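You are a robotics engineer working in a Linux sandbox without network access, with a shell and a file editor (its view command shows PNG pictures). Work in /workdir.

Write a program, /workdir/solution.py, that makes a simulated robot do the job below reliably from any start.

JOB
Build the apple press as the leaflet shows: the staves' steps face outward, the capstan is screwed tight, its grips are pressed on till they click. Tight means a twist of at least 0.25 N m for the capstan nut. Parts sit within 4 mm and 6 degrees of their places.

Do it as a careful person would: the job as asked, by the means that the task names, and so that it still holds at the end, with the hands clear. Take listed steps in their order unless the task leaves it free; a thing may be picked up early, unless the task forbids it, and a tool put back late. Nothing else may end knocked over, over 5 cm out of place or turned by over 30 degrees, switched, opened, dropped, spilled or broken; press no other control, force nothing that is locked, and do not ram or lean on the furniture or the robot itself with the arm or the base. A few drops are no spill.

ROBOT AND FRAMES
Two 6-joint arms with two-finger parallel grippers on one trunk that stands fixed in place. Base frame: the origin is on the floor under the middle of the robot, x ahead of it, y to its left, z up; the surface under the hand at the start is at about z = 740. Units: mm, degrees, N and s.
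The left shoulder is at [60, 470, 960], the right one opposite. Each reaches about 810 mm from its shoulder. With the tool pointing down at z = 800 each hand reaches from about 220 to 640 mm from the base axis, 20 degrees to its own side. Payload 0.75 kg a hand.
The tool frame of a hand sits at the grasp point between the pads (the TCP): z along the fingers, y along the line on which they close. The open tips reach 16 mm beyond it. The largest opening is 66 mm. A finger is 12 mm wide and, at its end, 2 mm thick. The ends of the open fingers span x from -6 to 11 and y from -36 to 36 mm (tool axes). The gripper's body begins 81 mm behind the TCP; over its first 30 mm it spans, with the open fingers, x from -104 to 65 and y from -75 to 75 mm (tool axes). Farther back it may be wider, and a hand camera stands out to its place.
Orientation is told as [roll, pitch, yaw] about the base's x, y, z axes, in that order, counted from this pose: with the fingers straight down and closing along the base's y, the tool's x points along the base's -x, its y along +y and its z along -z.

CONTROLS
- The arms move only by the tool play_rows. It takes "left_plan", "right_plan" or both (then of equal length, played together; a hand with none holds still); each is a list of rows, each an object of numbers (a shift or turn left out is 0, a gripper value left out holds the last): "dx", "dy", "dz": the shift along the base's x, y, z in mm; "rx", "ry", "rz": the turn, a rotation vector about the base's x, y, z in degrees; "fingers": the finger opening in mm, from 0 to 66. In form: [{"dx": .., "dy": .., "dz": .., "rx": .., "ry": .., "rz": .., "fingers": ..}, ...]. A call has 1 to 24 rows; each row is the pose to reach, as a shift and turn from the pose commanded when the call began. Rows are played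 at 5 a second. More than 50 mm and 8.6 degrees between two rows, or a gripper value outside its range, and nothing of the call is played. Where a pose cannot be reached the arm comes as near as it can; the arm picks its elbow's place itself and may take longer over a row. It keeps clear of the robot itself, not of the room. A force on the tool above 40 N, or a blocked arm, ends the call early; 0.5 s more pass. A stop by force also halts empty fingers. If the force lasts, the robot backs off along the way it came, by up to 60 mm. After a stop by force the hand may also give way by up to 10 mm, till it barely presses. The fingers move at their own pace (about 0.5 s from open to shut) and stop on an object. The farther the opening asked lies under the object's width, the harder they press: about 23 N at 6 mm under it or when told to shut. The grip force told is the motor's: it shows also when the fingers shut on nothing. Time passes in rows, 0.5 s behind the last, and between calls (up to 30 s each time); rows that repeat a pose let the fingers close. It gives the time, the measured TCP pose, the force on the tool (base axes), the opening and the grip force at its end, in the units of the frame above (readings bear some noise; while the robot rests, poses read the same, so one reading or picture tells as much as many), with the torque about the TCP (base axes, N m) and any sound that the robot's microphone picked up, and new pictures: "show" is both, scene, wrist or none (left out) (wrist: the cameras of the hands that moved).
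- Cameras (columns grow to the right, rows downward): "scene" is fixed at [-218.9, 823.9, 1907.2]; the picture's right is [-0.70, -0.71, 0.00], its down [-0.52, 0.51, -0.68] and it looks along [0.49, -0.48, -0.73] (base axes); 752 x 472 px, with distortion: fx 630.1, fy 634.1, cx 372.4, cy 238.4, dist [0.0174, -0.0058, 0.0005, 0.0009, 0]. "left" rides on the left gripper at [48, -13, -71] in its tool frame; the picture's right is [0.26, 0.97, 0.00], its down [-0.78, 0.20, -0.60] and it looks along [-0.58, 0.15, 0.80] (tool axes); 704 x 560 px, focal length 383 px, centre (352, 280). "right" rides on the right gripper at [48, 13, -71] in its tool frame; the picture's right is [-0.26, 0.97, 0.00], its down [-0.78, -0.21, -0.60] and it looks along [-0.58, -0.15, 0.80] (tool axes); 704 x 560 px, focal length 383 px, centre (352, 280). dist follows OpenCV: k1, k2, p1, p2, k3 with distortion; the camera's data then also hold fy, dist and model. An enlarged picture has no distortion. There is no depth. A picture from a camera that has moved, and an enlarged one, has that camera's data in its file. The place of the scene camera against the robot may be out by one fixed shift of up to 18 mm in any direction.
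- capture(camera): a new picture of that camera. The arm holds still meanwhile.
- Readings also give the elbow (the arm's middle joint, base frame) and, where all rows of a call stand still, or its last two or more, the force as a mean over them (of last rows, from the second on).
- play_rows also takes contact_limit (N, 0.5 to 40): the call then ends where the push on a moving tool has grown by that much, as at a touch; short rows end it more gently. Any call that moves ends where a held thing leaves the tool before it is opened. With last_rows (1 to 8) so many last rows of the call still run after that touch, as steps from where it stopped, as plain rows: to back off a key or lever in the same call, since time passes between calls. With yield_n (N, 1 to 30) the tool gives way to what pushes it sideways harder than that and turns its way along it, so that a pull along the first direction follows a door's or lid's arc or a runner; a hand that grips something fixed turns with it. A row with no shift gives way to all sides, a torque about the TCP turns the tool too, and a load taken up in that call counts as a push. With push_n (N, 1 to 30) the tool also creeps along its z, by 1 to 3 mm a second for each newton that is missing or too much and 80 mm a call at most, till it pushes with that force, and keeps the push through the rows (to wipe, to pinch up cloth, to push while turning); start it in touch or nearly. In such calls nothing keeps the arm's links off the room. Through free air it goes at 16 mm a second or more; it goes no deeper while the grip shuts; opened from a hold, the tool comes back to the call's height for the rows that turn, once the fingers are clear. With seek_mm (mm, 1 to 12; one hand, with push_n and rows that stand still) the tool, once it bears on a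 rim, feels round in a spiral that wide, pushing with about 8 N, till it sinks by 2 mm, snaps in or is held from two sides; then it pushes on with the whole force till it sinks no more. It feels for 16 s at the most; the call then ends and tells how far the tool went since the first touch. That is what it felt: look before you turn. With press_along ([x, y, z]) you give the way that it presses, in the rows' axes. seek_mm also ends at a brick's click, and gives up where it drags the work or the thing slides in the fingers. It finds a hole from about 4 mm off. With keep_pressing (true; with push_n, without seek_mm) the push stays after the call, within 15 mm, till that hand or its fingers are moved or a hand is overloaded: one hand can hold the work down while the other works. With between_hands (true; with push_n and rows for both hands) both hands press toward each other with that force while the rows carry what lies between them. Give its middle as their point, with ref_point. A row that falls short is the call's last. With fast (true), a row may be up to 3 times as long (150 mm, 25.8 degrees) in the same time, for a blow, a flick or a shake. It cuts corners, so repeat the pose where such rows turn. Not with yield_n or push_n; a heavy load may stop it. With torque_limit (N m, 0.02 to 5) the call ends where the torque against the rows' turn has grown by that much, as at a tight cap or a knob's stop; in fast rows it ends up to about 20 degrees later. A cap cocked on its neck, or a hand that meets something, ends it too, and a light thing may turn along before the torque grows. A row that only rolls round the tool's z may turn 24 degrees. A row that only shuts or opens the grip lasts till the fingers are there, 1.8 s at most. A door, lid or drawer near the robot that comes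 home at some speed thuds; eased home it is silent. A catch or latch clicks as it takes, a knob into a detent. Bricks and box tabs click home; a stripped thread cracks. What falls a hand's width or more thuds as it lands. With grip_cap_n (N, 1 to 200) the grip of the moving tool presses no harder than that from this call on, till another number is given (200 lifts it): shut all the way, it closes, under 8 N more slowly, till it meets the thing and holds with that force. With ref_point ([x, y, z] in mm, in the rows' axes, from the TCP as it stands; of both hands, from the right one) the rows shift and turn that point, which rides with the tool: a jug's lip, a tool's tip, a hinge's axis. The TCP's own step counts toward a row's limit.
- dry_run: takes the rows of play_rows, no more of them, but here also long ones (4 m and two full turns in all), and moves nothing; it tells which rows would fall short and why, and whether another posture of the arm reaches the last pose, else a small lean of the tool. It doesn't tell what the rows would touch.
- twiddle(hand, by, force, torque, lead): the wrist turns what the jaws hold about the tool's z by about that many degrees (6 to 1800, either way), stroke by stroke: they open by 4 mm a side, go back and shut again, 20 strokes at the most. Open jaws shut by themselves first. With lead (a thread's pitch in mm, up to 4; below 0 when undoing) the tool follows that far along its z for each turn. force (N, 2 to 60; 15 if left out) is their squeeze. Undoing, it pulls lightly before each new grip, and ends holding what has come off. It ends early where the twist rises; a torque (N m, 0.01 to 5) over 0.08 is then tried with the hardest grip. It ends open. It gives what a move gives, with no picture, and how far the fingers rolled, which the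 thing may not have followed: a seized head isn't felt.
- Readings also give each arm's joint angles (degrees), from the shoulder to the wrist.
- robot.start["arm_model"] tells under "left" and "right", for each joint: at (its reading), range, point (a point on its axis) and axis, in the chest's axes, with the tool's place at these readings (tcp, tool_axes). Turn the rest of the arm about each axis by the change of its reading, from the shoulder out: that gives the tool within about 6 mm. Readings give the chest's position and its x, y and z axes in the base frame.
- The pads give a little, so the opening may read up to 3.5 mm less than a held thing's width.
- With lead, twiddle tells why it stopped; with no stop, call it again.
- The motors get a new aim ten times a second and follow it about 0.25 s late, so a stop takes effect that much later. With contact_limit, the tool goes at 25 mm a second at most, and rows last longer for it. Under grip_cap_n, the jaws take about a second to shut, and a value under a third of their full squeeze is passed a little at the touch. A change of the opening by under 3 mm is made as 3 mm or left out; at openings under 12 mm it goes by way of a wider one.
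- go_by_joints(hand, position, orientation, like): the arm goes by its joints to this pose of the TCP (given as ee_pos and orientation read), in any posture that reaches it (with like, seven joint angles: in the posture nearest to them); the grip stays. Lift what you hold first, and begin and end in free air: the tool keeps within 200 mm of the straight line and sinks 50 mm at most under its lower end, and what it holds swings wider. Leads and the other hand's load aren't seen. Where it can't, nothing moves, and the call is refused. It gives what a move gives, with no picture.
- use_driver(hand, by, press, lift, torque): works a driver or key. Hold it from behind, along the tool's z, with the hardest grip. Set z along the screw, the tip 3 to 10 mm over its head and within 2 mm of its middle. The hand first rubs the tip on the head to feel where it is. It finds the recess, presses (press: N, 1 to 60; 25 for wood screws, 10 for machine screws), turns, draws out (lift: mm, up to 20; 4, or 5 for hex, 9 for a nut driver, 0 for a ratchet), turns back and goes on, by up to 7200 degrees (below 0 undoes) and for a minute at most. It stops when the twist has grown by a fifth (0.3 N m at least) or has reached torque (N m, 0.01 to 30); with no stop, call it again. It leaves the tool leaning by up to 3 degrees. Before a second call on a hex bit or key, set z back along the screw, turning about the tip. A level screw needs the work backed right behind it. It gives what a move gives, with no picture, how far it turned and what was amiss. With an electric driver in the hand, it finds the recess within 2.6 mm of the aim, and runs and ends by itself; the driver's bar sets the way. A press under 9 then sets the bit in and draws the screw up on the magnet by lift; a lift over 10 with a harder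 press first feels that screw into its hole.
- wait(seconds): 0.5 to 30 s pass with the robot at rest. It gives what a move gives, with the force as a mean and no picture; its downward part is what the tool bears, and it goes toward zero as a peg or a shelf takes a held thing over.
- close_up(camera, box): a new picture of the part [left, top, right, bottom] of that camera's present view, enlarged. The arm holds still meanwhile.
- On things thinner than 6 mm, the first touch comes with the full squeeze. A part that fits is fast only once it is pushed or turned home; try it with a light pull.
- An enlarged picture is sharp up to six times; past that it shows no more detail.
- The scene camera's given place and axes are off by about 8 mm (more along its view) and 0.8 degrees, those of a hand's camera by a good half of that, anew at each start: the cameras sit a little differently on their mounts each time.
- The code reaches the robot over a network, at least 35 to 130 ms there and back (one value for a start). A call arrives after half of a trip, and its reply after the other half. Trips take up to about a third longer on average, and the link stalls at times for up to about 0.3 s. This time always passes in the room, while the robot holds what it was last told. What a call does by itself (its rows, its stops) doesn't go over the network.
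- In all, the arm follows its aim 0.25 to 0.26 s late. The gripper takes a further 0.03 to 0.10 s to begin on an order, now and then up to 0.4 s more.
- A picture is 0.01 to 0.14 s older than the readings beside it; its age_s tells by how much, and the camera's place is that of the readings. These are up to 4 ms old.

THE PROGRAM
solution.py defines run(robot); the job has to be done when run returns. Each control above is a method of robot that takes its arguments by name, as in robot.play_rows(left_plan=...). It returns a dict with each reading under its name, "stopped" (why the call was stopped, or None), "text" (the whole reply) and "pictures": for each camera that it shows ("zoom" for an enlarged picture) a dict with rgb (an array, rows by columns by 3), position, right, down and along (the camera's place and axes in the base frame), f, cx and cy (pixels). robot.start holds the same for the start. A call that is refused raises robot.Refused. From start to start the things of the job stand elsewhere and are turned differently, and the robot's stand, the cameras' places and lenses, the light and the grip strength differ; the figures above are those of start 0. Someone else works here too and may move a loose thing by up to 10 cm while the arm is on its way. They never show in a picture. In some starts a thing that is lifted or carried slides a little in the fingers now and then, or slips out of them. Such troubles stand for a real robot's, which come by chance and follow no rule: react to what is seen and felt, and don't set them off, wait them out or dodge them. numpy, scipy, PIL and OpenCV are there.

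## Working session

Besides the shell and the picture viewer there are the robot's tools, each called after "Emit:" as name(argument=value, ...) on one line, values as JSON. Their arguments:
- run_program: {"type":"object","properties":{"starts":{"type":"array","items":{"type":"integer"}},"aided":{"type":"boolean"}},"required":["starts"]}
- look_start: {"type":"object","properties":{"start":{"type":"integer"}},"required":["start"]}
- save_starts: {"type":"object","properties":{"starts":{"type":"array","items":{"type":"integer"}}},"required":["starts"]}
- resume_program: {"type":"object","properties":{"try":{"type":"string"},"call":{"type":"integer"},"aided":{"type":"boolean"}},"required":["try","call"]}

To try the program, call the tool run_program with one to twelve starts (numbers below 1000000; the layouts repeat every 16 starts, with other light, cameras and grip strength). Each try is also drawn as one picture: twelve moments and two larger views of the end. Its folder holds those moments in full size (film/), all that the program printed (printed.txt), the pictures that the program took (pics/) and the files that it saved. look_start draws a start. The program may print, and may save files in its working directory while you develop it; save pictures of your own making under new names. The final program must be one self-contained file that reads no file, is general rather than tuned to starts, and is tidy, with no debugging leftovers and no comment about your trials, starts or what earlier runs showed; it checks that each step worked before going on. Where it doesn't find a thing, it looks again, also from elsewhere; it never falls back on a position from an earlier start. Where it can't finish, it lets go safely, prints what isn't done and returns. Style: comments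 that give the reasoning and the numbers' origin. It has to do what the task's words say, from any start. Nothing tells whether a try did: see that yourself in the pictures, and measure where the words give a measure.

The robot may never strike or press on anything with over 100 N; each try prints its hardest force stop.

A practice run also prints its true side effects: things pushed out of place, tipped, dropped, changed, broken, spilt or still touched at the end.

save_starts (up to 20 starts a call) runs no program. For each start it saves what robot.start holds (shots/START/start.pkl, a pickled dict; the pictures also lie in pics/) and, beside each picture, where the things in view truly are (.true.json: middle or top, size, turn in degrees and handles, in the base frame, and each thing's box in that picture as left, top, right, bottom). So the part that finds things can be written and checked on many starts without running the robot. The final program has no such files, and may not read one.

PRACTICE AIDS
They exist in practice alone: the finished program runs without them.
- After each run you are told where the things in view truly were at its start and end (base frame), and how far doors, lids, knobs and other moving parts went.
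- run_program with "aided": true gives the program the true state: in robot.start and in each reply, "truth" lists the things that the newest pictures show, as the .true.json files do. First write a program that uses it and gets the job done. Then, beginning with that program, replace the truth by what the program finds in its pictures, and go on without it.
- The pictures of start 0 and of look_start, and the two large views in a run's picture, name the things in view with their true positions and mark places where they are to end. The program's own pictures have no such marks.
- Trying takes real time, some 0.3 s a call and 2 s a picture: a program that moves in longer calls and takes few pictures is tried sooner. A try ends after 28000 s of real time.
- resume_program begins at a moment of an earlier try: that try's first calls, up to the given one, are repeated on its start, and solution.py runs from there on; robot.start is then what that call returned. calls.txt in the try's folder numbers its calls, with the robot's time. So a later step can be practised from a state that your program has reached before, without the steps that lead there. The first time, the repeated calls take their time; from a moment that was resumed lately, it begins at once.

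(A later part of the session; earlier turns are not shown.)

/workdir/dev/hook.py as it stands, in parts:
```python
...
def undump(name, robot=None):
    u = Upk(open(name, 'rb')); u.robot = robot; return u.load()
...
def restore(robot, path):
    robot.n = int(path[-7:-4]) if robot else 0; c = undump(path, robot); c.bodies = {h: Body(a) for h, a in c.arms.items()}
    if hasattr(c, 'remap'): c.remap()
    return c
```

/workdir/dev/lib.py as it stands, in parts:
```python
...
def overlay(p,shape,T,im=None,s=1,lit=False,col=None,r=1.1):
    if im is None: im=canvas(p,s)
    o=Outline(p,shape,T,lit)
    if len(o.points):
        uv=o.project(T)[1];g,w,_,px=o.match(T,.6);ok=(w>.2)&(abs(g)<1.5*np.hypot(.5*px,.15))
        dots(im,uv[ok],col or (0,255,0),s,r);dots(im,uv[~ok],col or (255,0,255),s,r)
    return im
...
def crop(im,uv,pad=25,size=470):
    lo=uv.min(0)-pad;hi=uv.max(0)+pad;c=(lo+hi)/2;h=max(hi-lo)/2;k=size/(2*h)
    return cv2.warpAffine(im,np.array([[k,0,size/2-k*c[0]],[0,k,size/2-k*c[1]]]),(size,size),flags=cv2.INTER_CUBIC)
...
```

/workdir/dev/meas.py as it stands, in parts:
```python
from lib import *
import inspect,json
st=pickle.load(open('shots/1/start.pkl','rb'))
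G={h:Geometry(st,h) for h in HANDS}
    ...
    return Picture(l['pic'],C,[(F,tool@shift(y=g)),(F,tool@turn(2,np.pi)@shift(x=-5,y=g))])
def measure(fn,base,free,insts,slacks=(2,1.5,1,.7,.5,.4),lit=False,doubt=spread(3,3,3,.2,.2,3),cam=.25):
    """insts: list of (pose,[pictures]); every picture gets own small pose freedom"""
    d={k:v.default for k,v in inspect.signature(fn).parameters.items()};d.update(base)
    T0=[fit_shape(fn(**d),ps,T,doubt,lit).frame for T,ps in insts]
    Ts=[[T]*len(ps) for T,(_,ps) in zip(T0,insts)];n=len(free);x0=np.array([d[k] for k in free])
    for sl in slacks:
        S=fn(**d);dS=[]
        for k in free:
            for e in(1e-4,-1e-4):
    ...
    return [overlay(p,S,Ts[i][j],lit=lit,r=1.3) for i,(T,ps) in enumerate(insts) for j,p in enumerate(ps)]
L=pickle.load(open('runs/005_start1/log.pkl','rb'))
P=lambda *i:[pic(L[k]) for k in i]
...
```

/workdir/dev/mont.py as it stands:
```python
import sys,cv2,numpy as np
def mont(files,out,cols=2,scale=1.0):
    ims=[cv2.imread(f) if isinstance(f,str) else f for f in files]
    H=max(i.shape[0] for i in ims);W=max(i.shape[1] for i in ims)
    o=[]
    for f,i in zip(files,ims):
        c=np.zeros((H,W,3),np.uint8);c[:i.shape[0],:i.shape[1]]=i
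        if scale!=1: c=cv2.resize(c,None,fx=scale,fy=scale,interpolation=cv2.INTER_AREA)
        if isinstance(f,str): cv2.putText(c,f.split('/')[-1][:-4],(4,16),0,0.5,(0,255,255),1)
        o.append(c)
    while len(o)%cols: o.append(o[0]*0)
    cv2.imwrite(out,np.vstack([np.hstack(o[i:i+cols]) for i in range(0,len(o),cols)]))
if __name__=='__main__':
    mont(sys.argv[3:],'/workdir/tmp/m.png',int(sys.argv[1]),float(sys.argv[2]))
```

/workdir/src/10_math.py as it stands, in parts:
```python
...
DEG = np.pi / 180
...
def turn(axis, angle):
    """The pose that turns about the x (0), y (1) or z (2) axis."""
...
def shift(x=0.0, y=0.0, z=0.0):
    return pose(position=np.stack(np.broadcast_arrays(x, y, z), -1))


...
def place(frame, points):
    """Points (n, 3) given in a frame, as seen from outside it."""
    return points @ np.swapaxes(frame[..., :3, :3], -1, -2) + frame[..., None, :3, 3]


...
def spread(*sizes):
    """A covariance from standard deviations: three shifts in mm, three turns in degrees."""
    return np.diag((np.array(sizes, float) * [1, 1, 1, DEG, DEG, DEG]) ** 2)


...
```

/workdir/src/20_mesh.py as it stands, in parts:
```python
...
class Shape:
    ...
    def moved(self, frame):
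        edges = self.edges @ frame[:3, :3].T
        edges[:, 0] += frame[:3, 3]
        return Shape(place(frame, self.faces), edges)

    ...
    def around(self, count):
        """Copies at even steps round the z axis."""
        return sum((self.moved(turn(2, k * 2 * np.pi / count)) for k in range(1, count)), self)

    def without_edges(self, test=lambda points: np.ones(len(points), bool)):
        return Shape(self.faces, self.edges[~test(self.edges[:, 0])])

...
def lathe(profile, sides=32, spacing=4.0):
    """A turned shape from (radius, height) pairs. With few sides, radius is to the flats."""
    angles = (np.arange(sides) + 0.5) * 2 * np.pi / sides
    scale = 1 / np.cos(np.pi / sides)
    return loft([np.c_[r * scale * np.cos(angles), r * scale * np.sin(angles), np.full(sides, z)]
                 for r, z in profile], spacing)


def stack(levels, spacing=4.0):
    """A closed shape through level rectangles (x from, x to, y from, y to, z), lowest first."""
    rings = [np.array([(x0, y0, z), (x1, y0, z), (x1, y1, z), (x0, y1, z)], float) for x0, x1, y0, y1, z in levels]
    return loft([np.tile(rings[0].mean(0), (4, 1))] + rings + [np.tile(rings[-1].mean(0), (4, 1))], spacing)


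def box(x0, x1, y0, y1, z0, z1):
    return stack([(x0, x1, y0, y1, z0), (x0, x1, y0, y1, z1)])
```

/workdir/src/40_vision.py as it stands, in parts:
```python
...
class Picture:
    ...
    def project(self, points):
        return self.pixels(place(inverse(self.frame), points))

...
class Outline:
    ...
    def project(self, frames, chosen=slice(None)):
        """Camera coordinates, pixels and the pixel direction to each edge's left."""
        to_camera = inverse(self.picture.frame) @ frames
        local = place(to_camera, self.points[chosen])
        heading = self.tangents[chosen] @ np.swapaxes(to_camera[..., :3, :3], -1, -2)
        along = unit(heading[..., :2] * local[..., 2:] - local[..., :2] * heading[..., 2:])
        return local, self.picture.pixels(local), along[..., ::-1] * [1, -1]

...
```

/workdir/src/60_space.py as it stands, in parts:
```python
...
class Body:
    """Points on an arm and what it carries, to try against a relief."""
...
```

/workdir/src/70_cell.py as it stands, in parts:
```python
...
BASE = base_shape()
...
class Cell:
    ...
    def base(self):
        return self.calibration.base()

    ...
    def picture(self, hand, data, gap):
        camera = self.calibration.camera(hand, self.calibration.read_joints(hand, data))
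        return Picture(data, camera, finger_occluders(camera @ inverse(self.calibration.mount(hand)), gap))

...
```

```bash
cd /workdir; python3 dev/mont.py 4 .7 runs/012_start0/pics/*zoom.png; tail -3 runs/012_start0/calls.txt; ls -la runs/012_start0
```

```text
89 257.6 s play_rows
90 257.7 s capture
91 257.8 s close_up
total 17948
drwxr-xr-x  4 agent agent     4096 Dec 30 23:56 .
drwxr-xr-x 21 agent agent     4096 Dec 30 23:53 ..
-rw-r--r--  1 agent agent     1816 Jan  1  1970 calls.txt
-rw-r--r--  1 agent agent 16750816 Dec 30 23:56 ck_091.pkl
drwxr-xr-x  2 agent agent     4096 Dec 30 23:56 film
-rw-r--r--  1 agent agent  1536241 Jan  1  1970 film.png
drwxr-xr-x  2 agent agent     4096 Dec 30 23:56 pics
-rw-r--r--  1 agent agent       15 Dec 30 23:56 printed.txt
-rw-r--r--  1 agent agent    58305 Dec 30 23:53 solution.py
```

View /workdir/tmp/m.png

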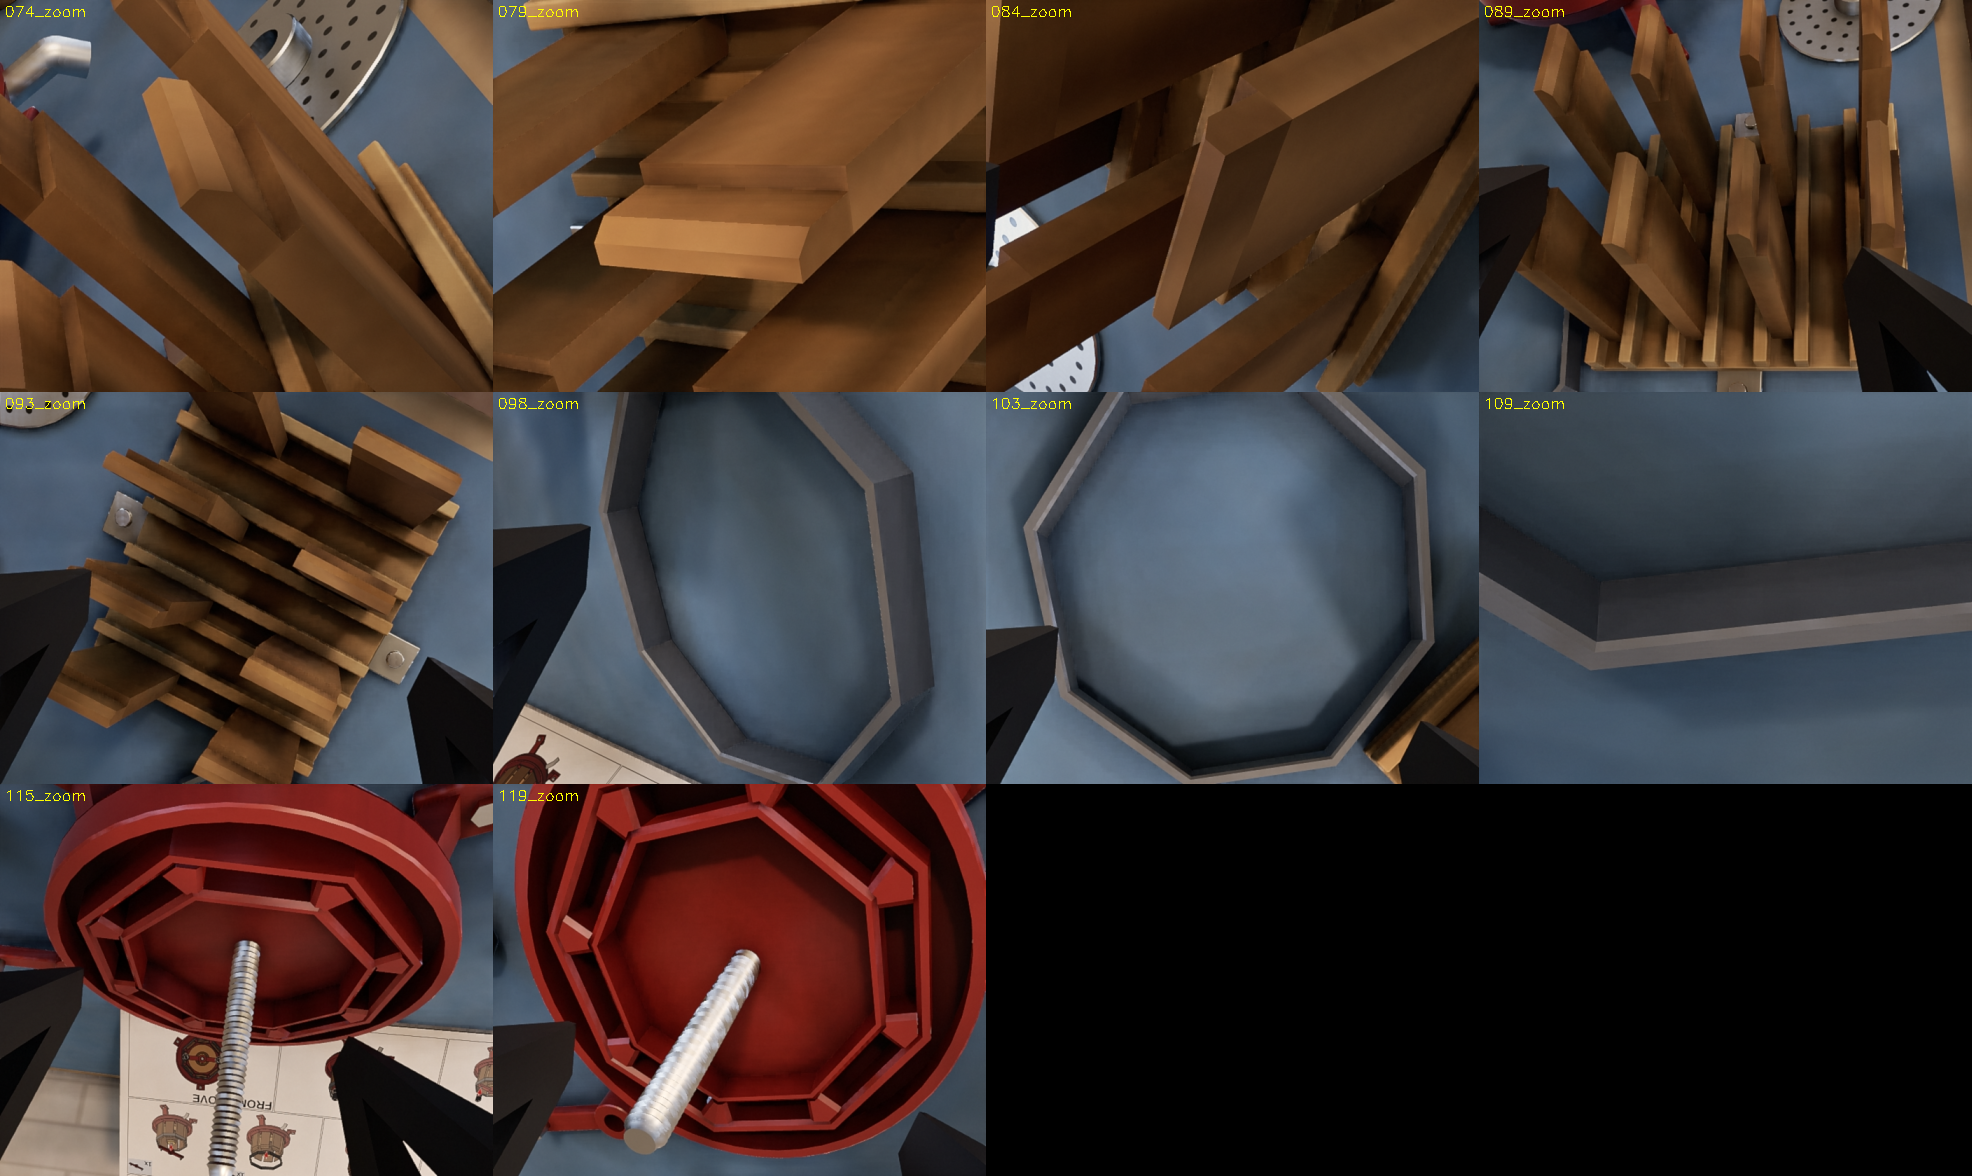

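```bash
cd /workdir; python3 - <<'E'
s=open('dev/lib.py').read()
s+='''
exec(compile(open('/workdir/dev/hook.py').read(),'hook','exec'))
def ck(path):
    if not path.endswith('.pkl'): path=sorted(glob.glob(f'/workdir/runs/{path}*/ck_*.pkl'))[-1]
    return restore(None,path) if 0 else _ck(path)
def _ck(path):
    c=undump(path);c.bodies={h:Body(a) for h,a in c.arms.items()}
    if hasattr(c,'remap'): c.remap()
    return c
'''
open('dev/lib.py','w').write(s)
m=open('dev/meas.py').read()
a=m.index('def measure');b=m.index("L=pickle.load")
open('dev/ms.py','w').write('from lib import *\nimport inspect\n'+m[a:b])
E
cat > dev/meas5.py <<'E'
from ms import *
c=ck('012');P=[c.picture(*s) for s in c.shots[-19::2]];M=c.base@shift(-485,-150,-791.1)
def stave(half=5.5,width=20.,step=88.5,neck=1.5,eaves=101.,flat=-2.,height=105.):
    return stack([(-half,half,-width,width,0),(-half,half,-width,width,step),(-half,neck,-width,width,step),(-half,neck,-width,width,eaves),(-half,flat,-width,width,height)],2.).without_edges(lambda p:p[:,2]<45)
def hoop(outer=72.5,inner=68.5,height=16.,cx=1.3,cz=1.8):
    return lathe([(inner+cx,0),(outer,0),(outer,height),(inner+cx,height),(inner,height-cz),(inner,cz),(inner+cx,0)],8,3)
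at=lambda x,y,z,yaw:M@shift(x,y,z)@turn(2,yaw*DEG)
ims=measure(stave,{},'half width step neck eaves flat'.split(),[(at(296,440,746,180),P[:2]),(at(434,440,746,180),[P[2],P[3]]),(at(388,440,746,180),[P[3]])],doubt=spread(2,2,1,.3,.3,1),cam=.5)
ims+=measure(hoop,{},'outer inner height cx cz'.split(),[(at(533,467,740,-173),P[5:8])],cam=.5)
mont(ims,'tmp/m.png',4,.7)
E
python3 dev/meas5.py
```

```text
stave half=5.58(0.02) width=20.14(0.07) step=89.01(0.12) neck=1.58(0.03) eaves=101.00(0.05) flat=-1.49(0.03) [([293.4, 439.0, 744.4], 179.3), ([431.9, 437.2, 743.6], 179.1), ([385.9, 437.6, 744.7], 179.1)]
hoop outer=73.19(0.24) inner=68.98(0.23) height=16.23(0.08) cx=1.02(0.02) cz=1.10(0.03) [([531.1, 462.2, 735.7], -173.5)]
```

View /workdir/tmp/m.png

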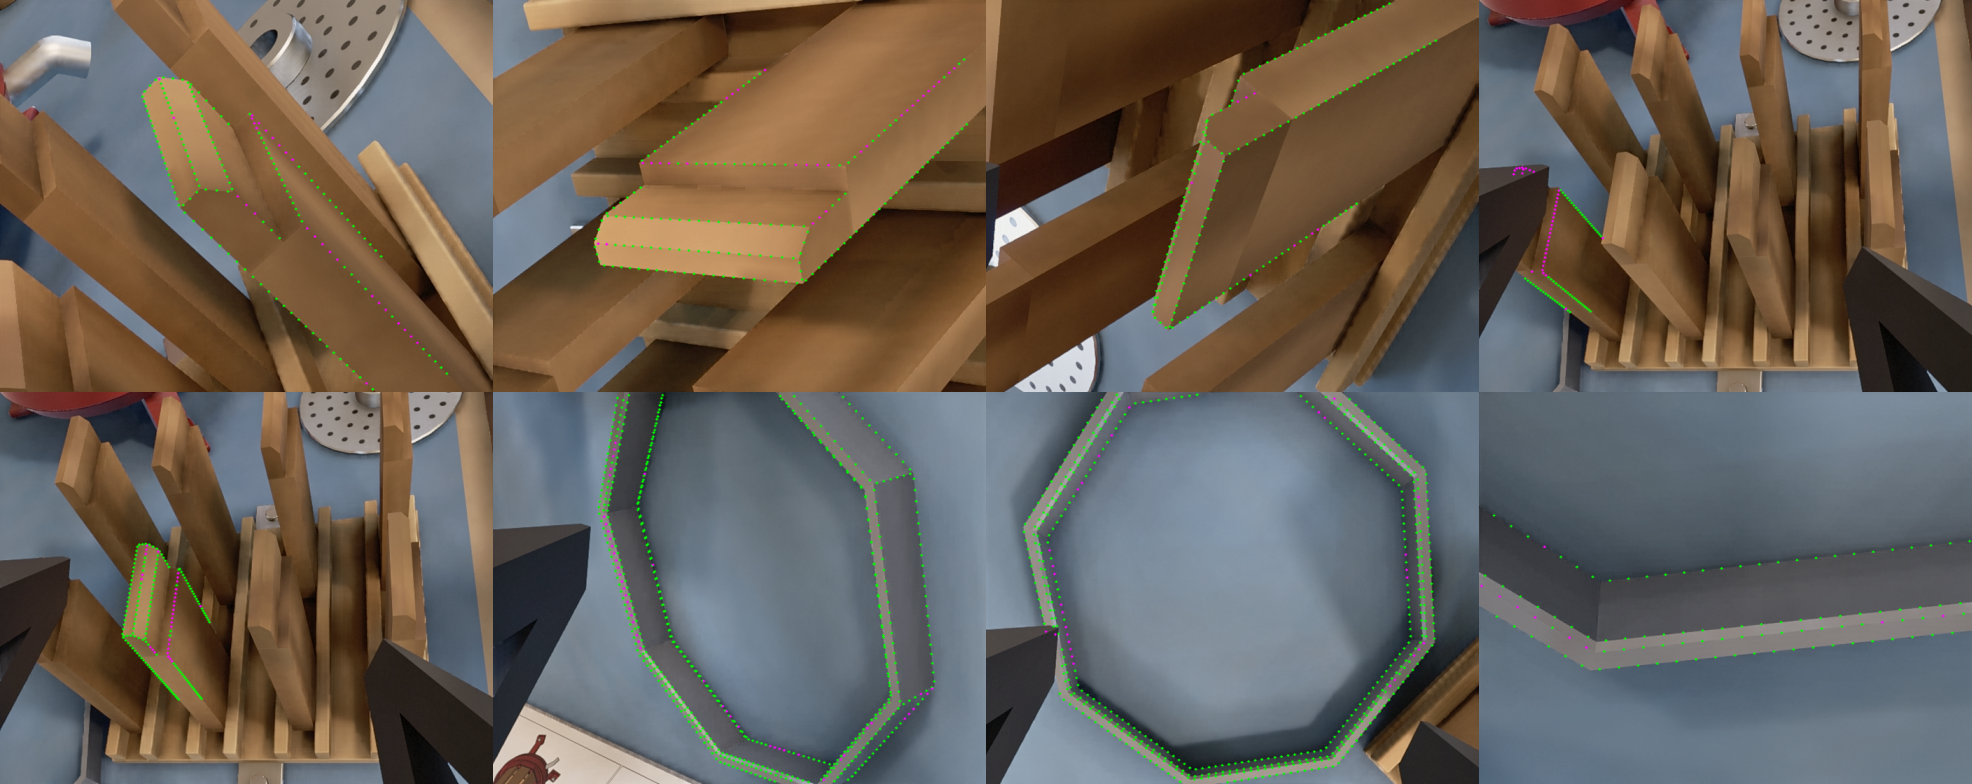

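```bash
cd /workdir; cat > dev/meas6.py <<'E'
from ms import *
c=ck('012');P=[c.picture(*s) for s in c.shots[-19::2]];M=c.base@shift(-485,-150,-791.1)
ST=stack([(-5.5,5.5,-20,20,0),(-5.5,5.5,-20,20,89),(-5.5,1.5,-20,20,89),(-5.5,1.5,-20,20,101),(-5.5,-1.5,-20,20,105)],3.)
def rack(hx=86.,hy=76.,gap=6.5,thick=6.,ry=72.,top=24.):
    rail=box(gap,gap+thick,-ry,ry,6,top).around(2)
    return sum((rail.moved(shift(x)) for x in(-69,-23,23,69)),box(-hx,hx,-hy,hy,0,6))
at=lambda x,y,z,yaw:M@shift(x,y,z)@turn(2,yaw*DEG)
for p in P[3:5]: p.occluders+=[(ST,at(365+x,400+y,746,180)@shift(-.7,1.5,0)) for x in(-69,-23,23,69) for y in(-40,40)]
ims=measure(rack,{},'hx hy gap thick ry top'.split(),[(at(365,400,740,0),P[3:5])],doubt=spread(2,2,1,.3,.3,1),cam=.5,slacks=(3,3,2,2,1.5,1,.7))
foot=box(60,124,-12,12,-51,-36)+box(60,100,-10,10,-36,-6)
X=foot.around(3)+box(-142,-95,-7,7,-25,8)
for k in (-4,-2,3,10):
    p=c.picture(*c.shots[k]);p.occluders+=[(BASE,c.base)];im=overlay(p,X,c.base,s=2,r=1.6,col=(0,255,255));ims.append(cv2.resize(crop(im,p.project(place(c.base,X.faces.reshape(-1,3)))*2,0,560),(560,560)))
mont(ims,'tmp/m.png',3,.9)
E
python3 dev/meas6.py
```

```text
rack hx=85.07(0.08) hy=74.92(0.08) gap=6.60(0.03) thick=6.88(0.03) ry=72.94(0.16) top=17.26(0.20) [([361.8, 399.2, 739.5], -1.0)]
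```

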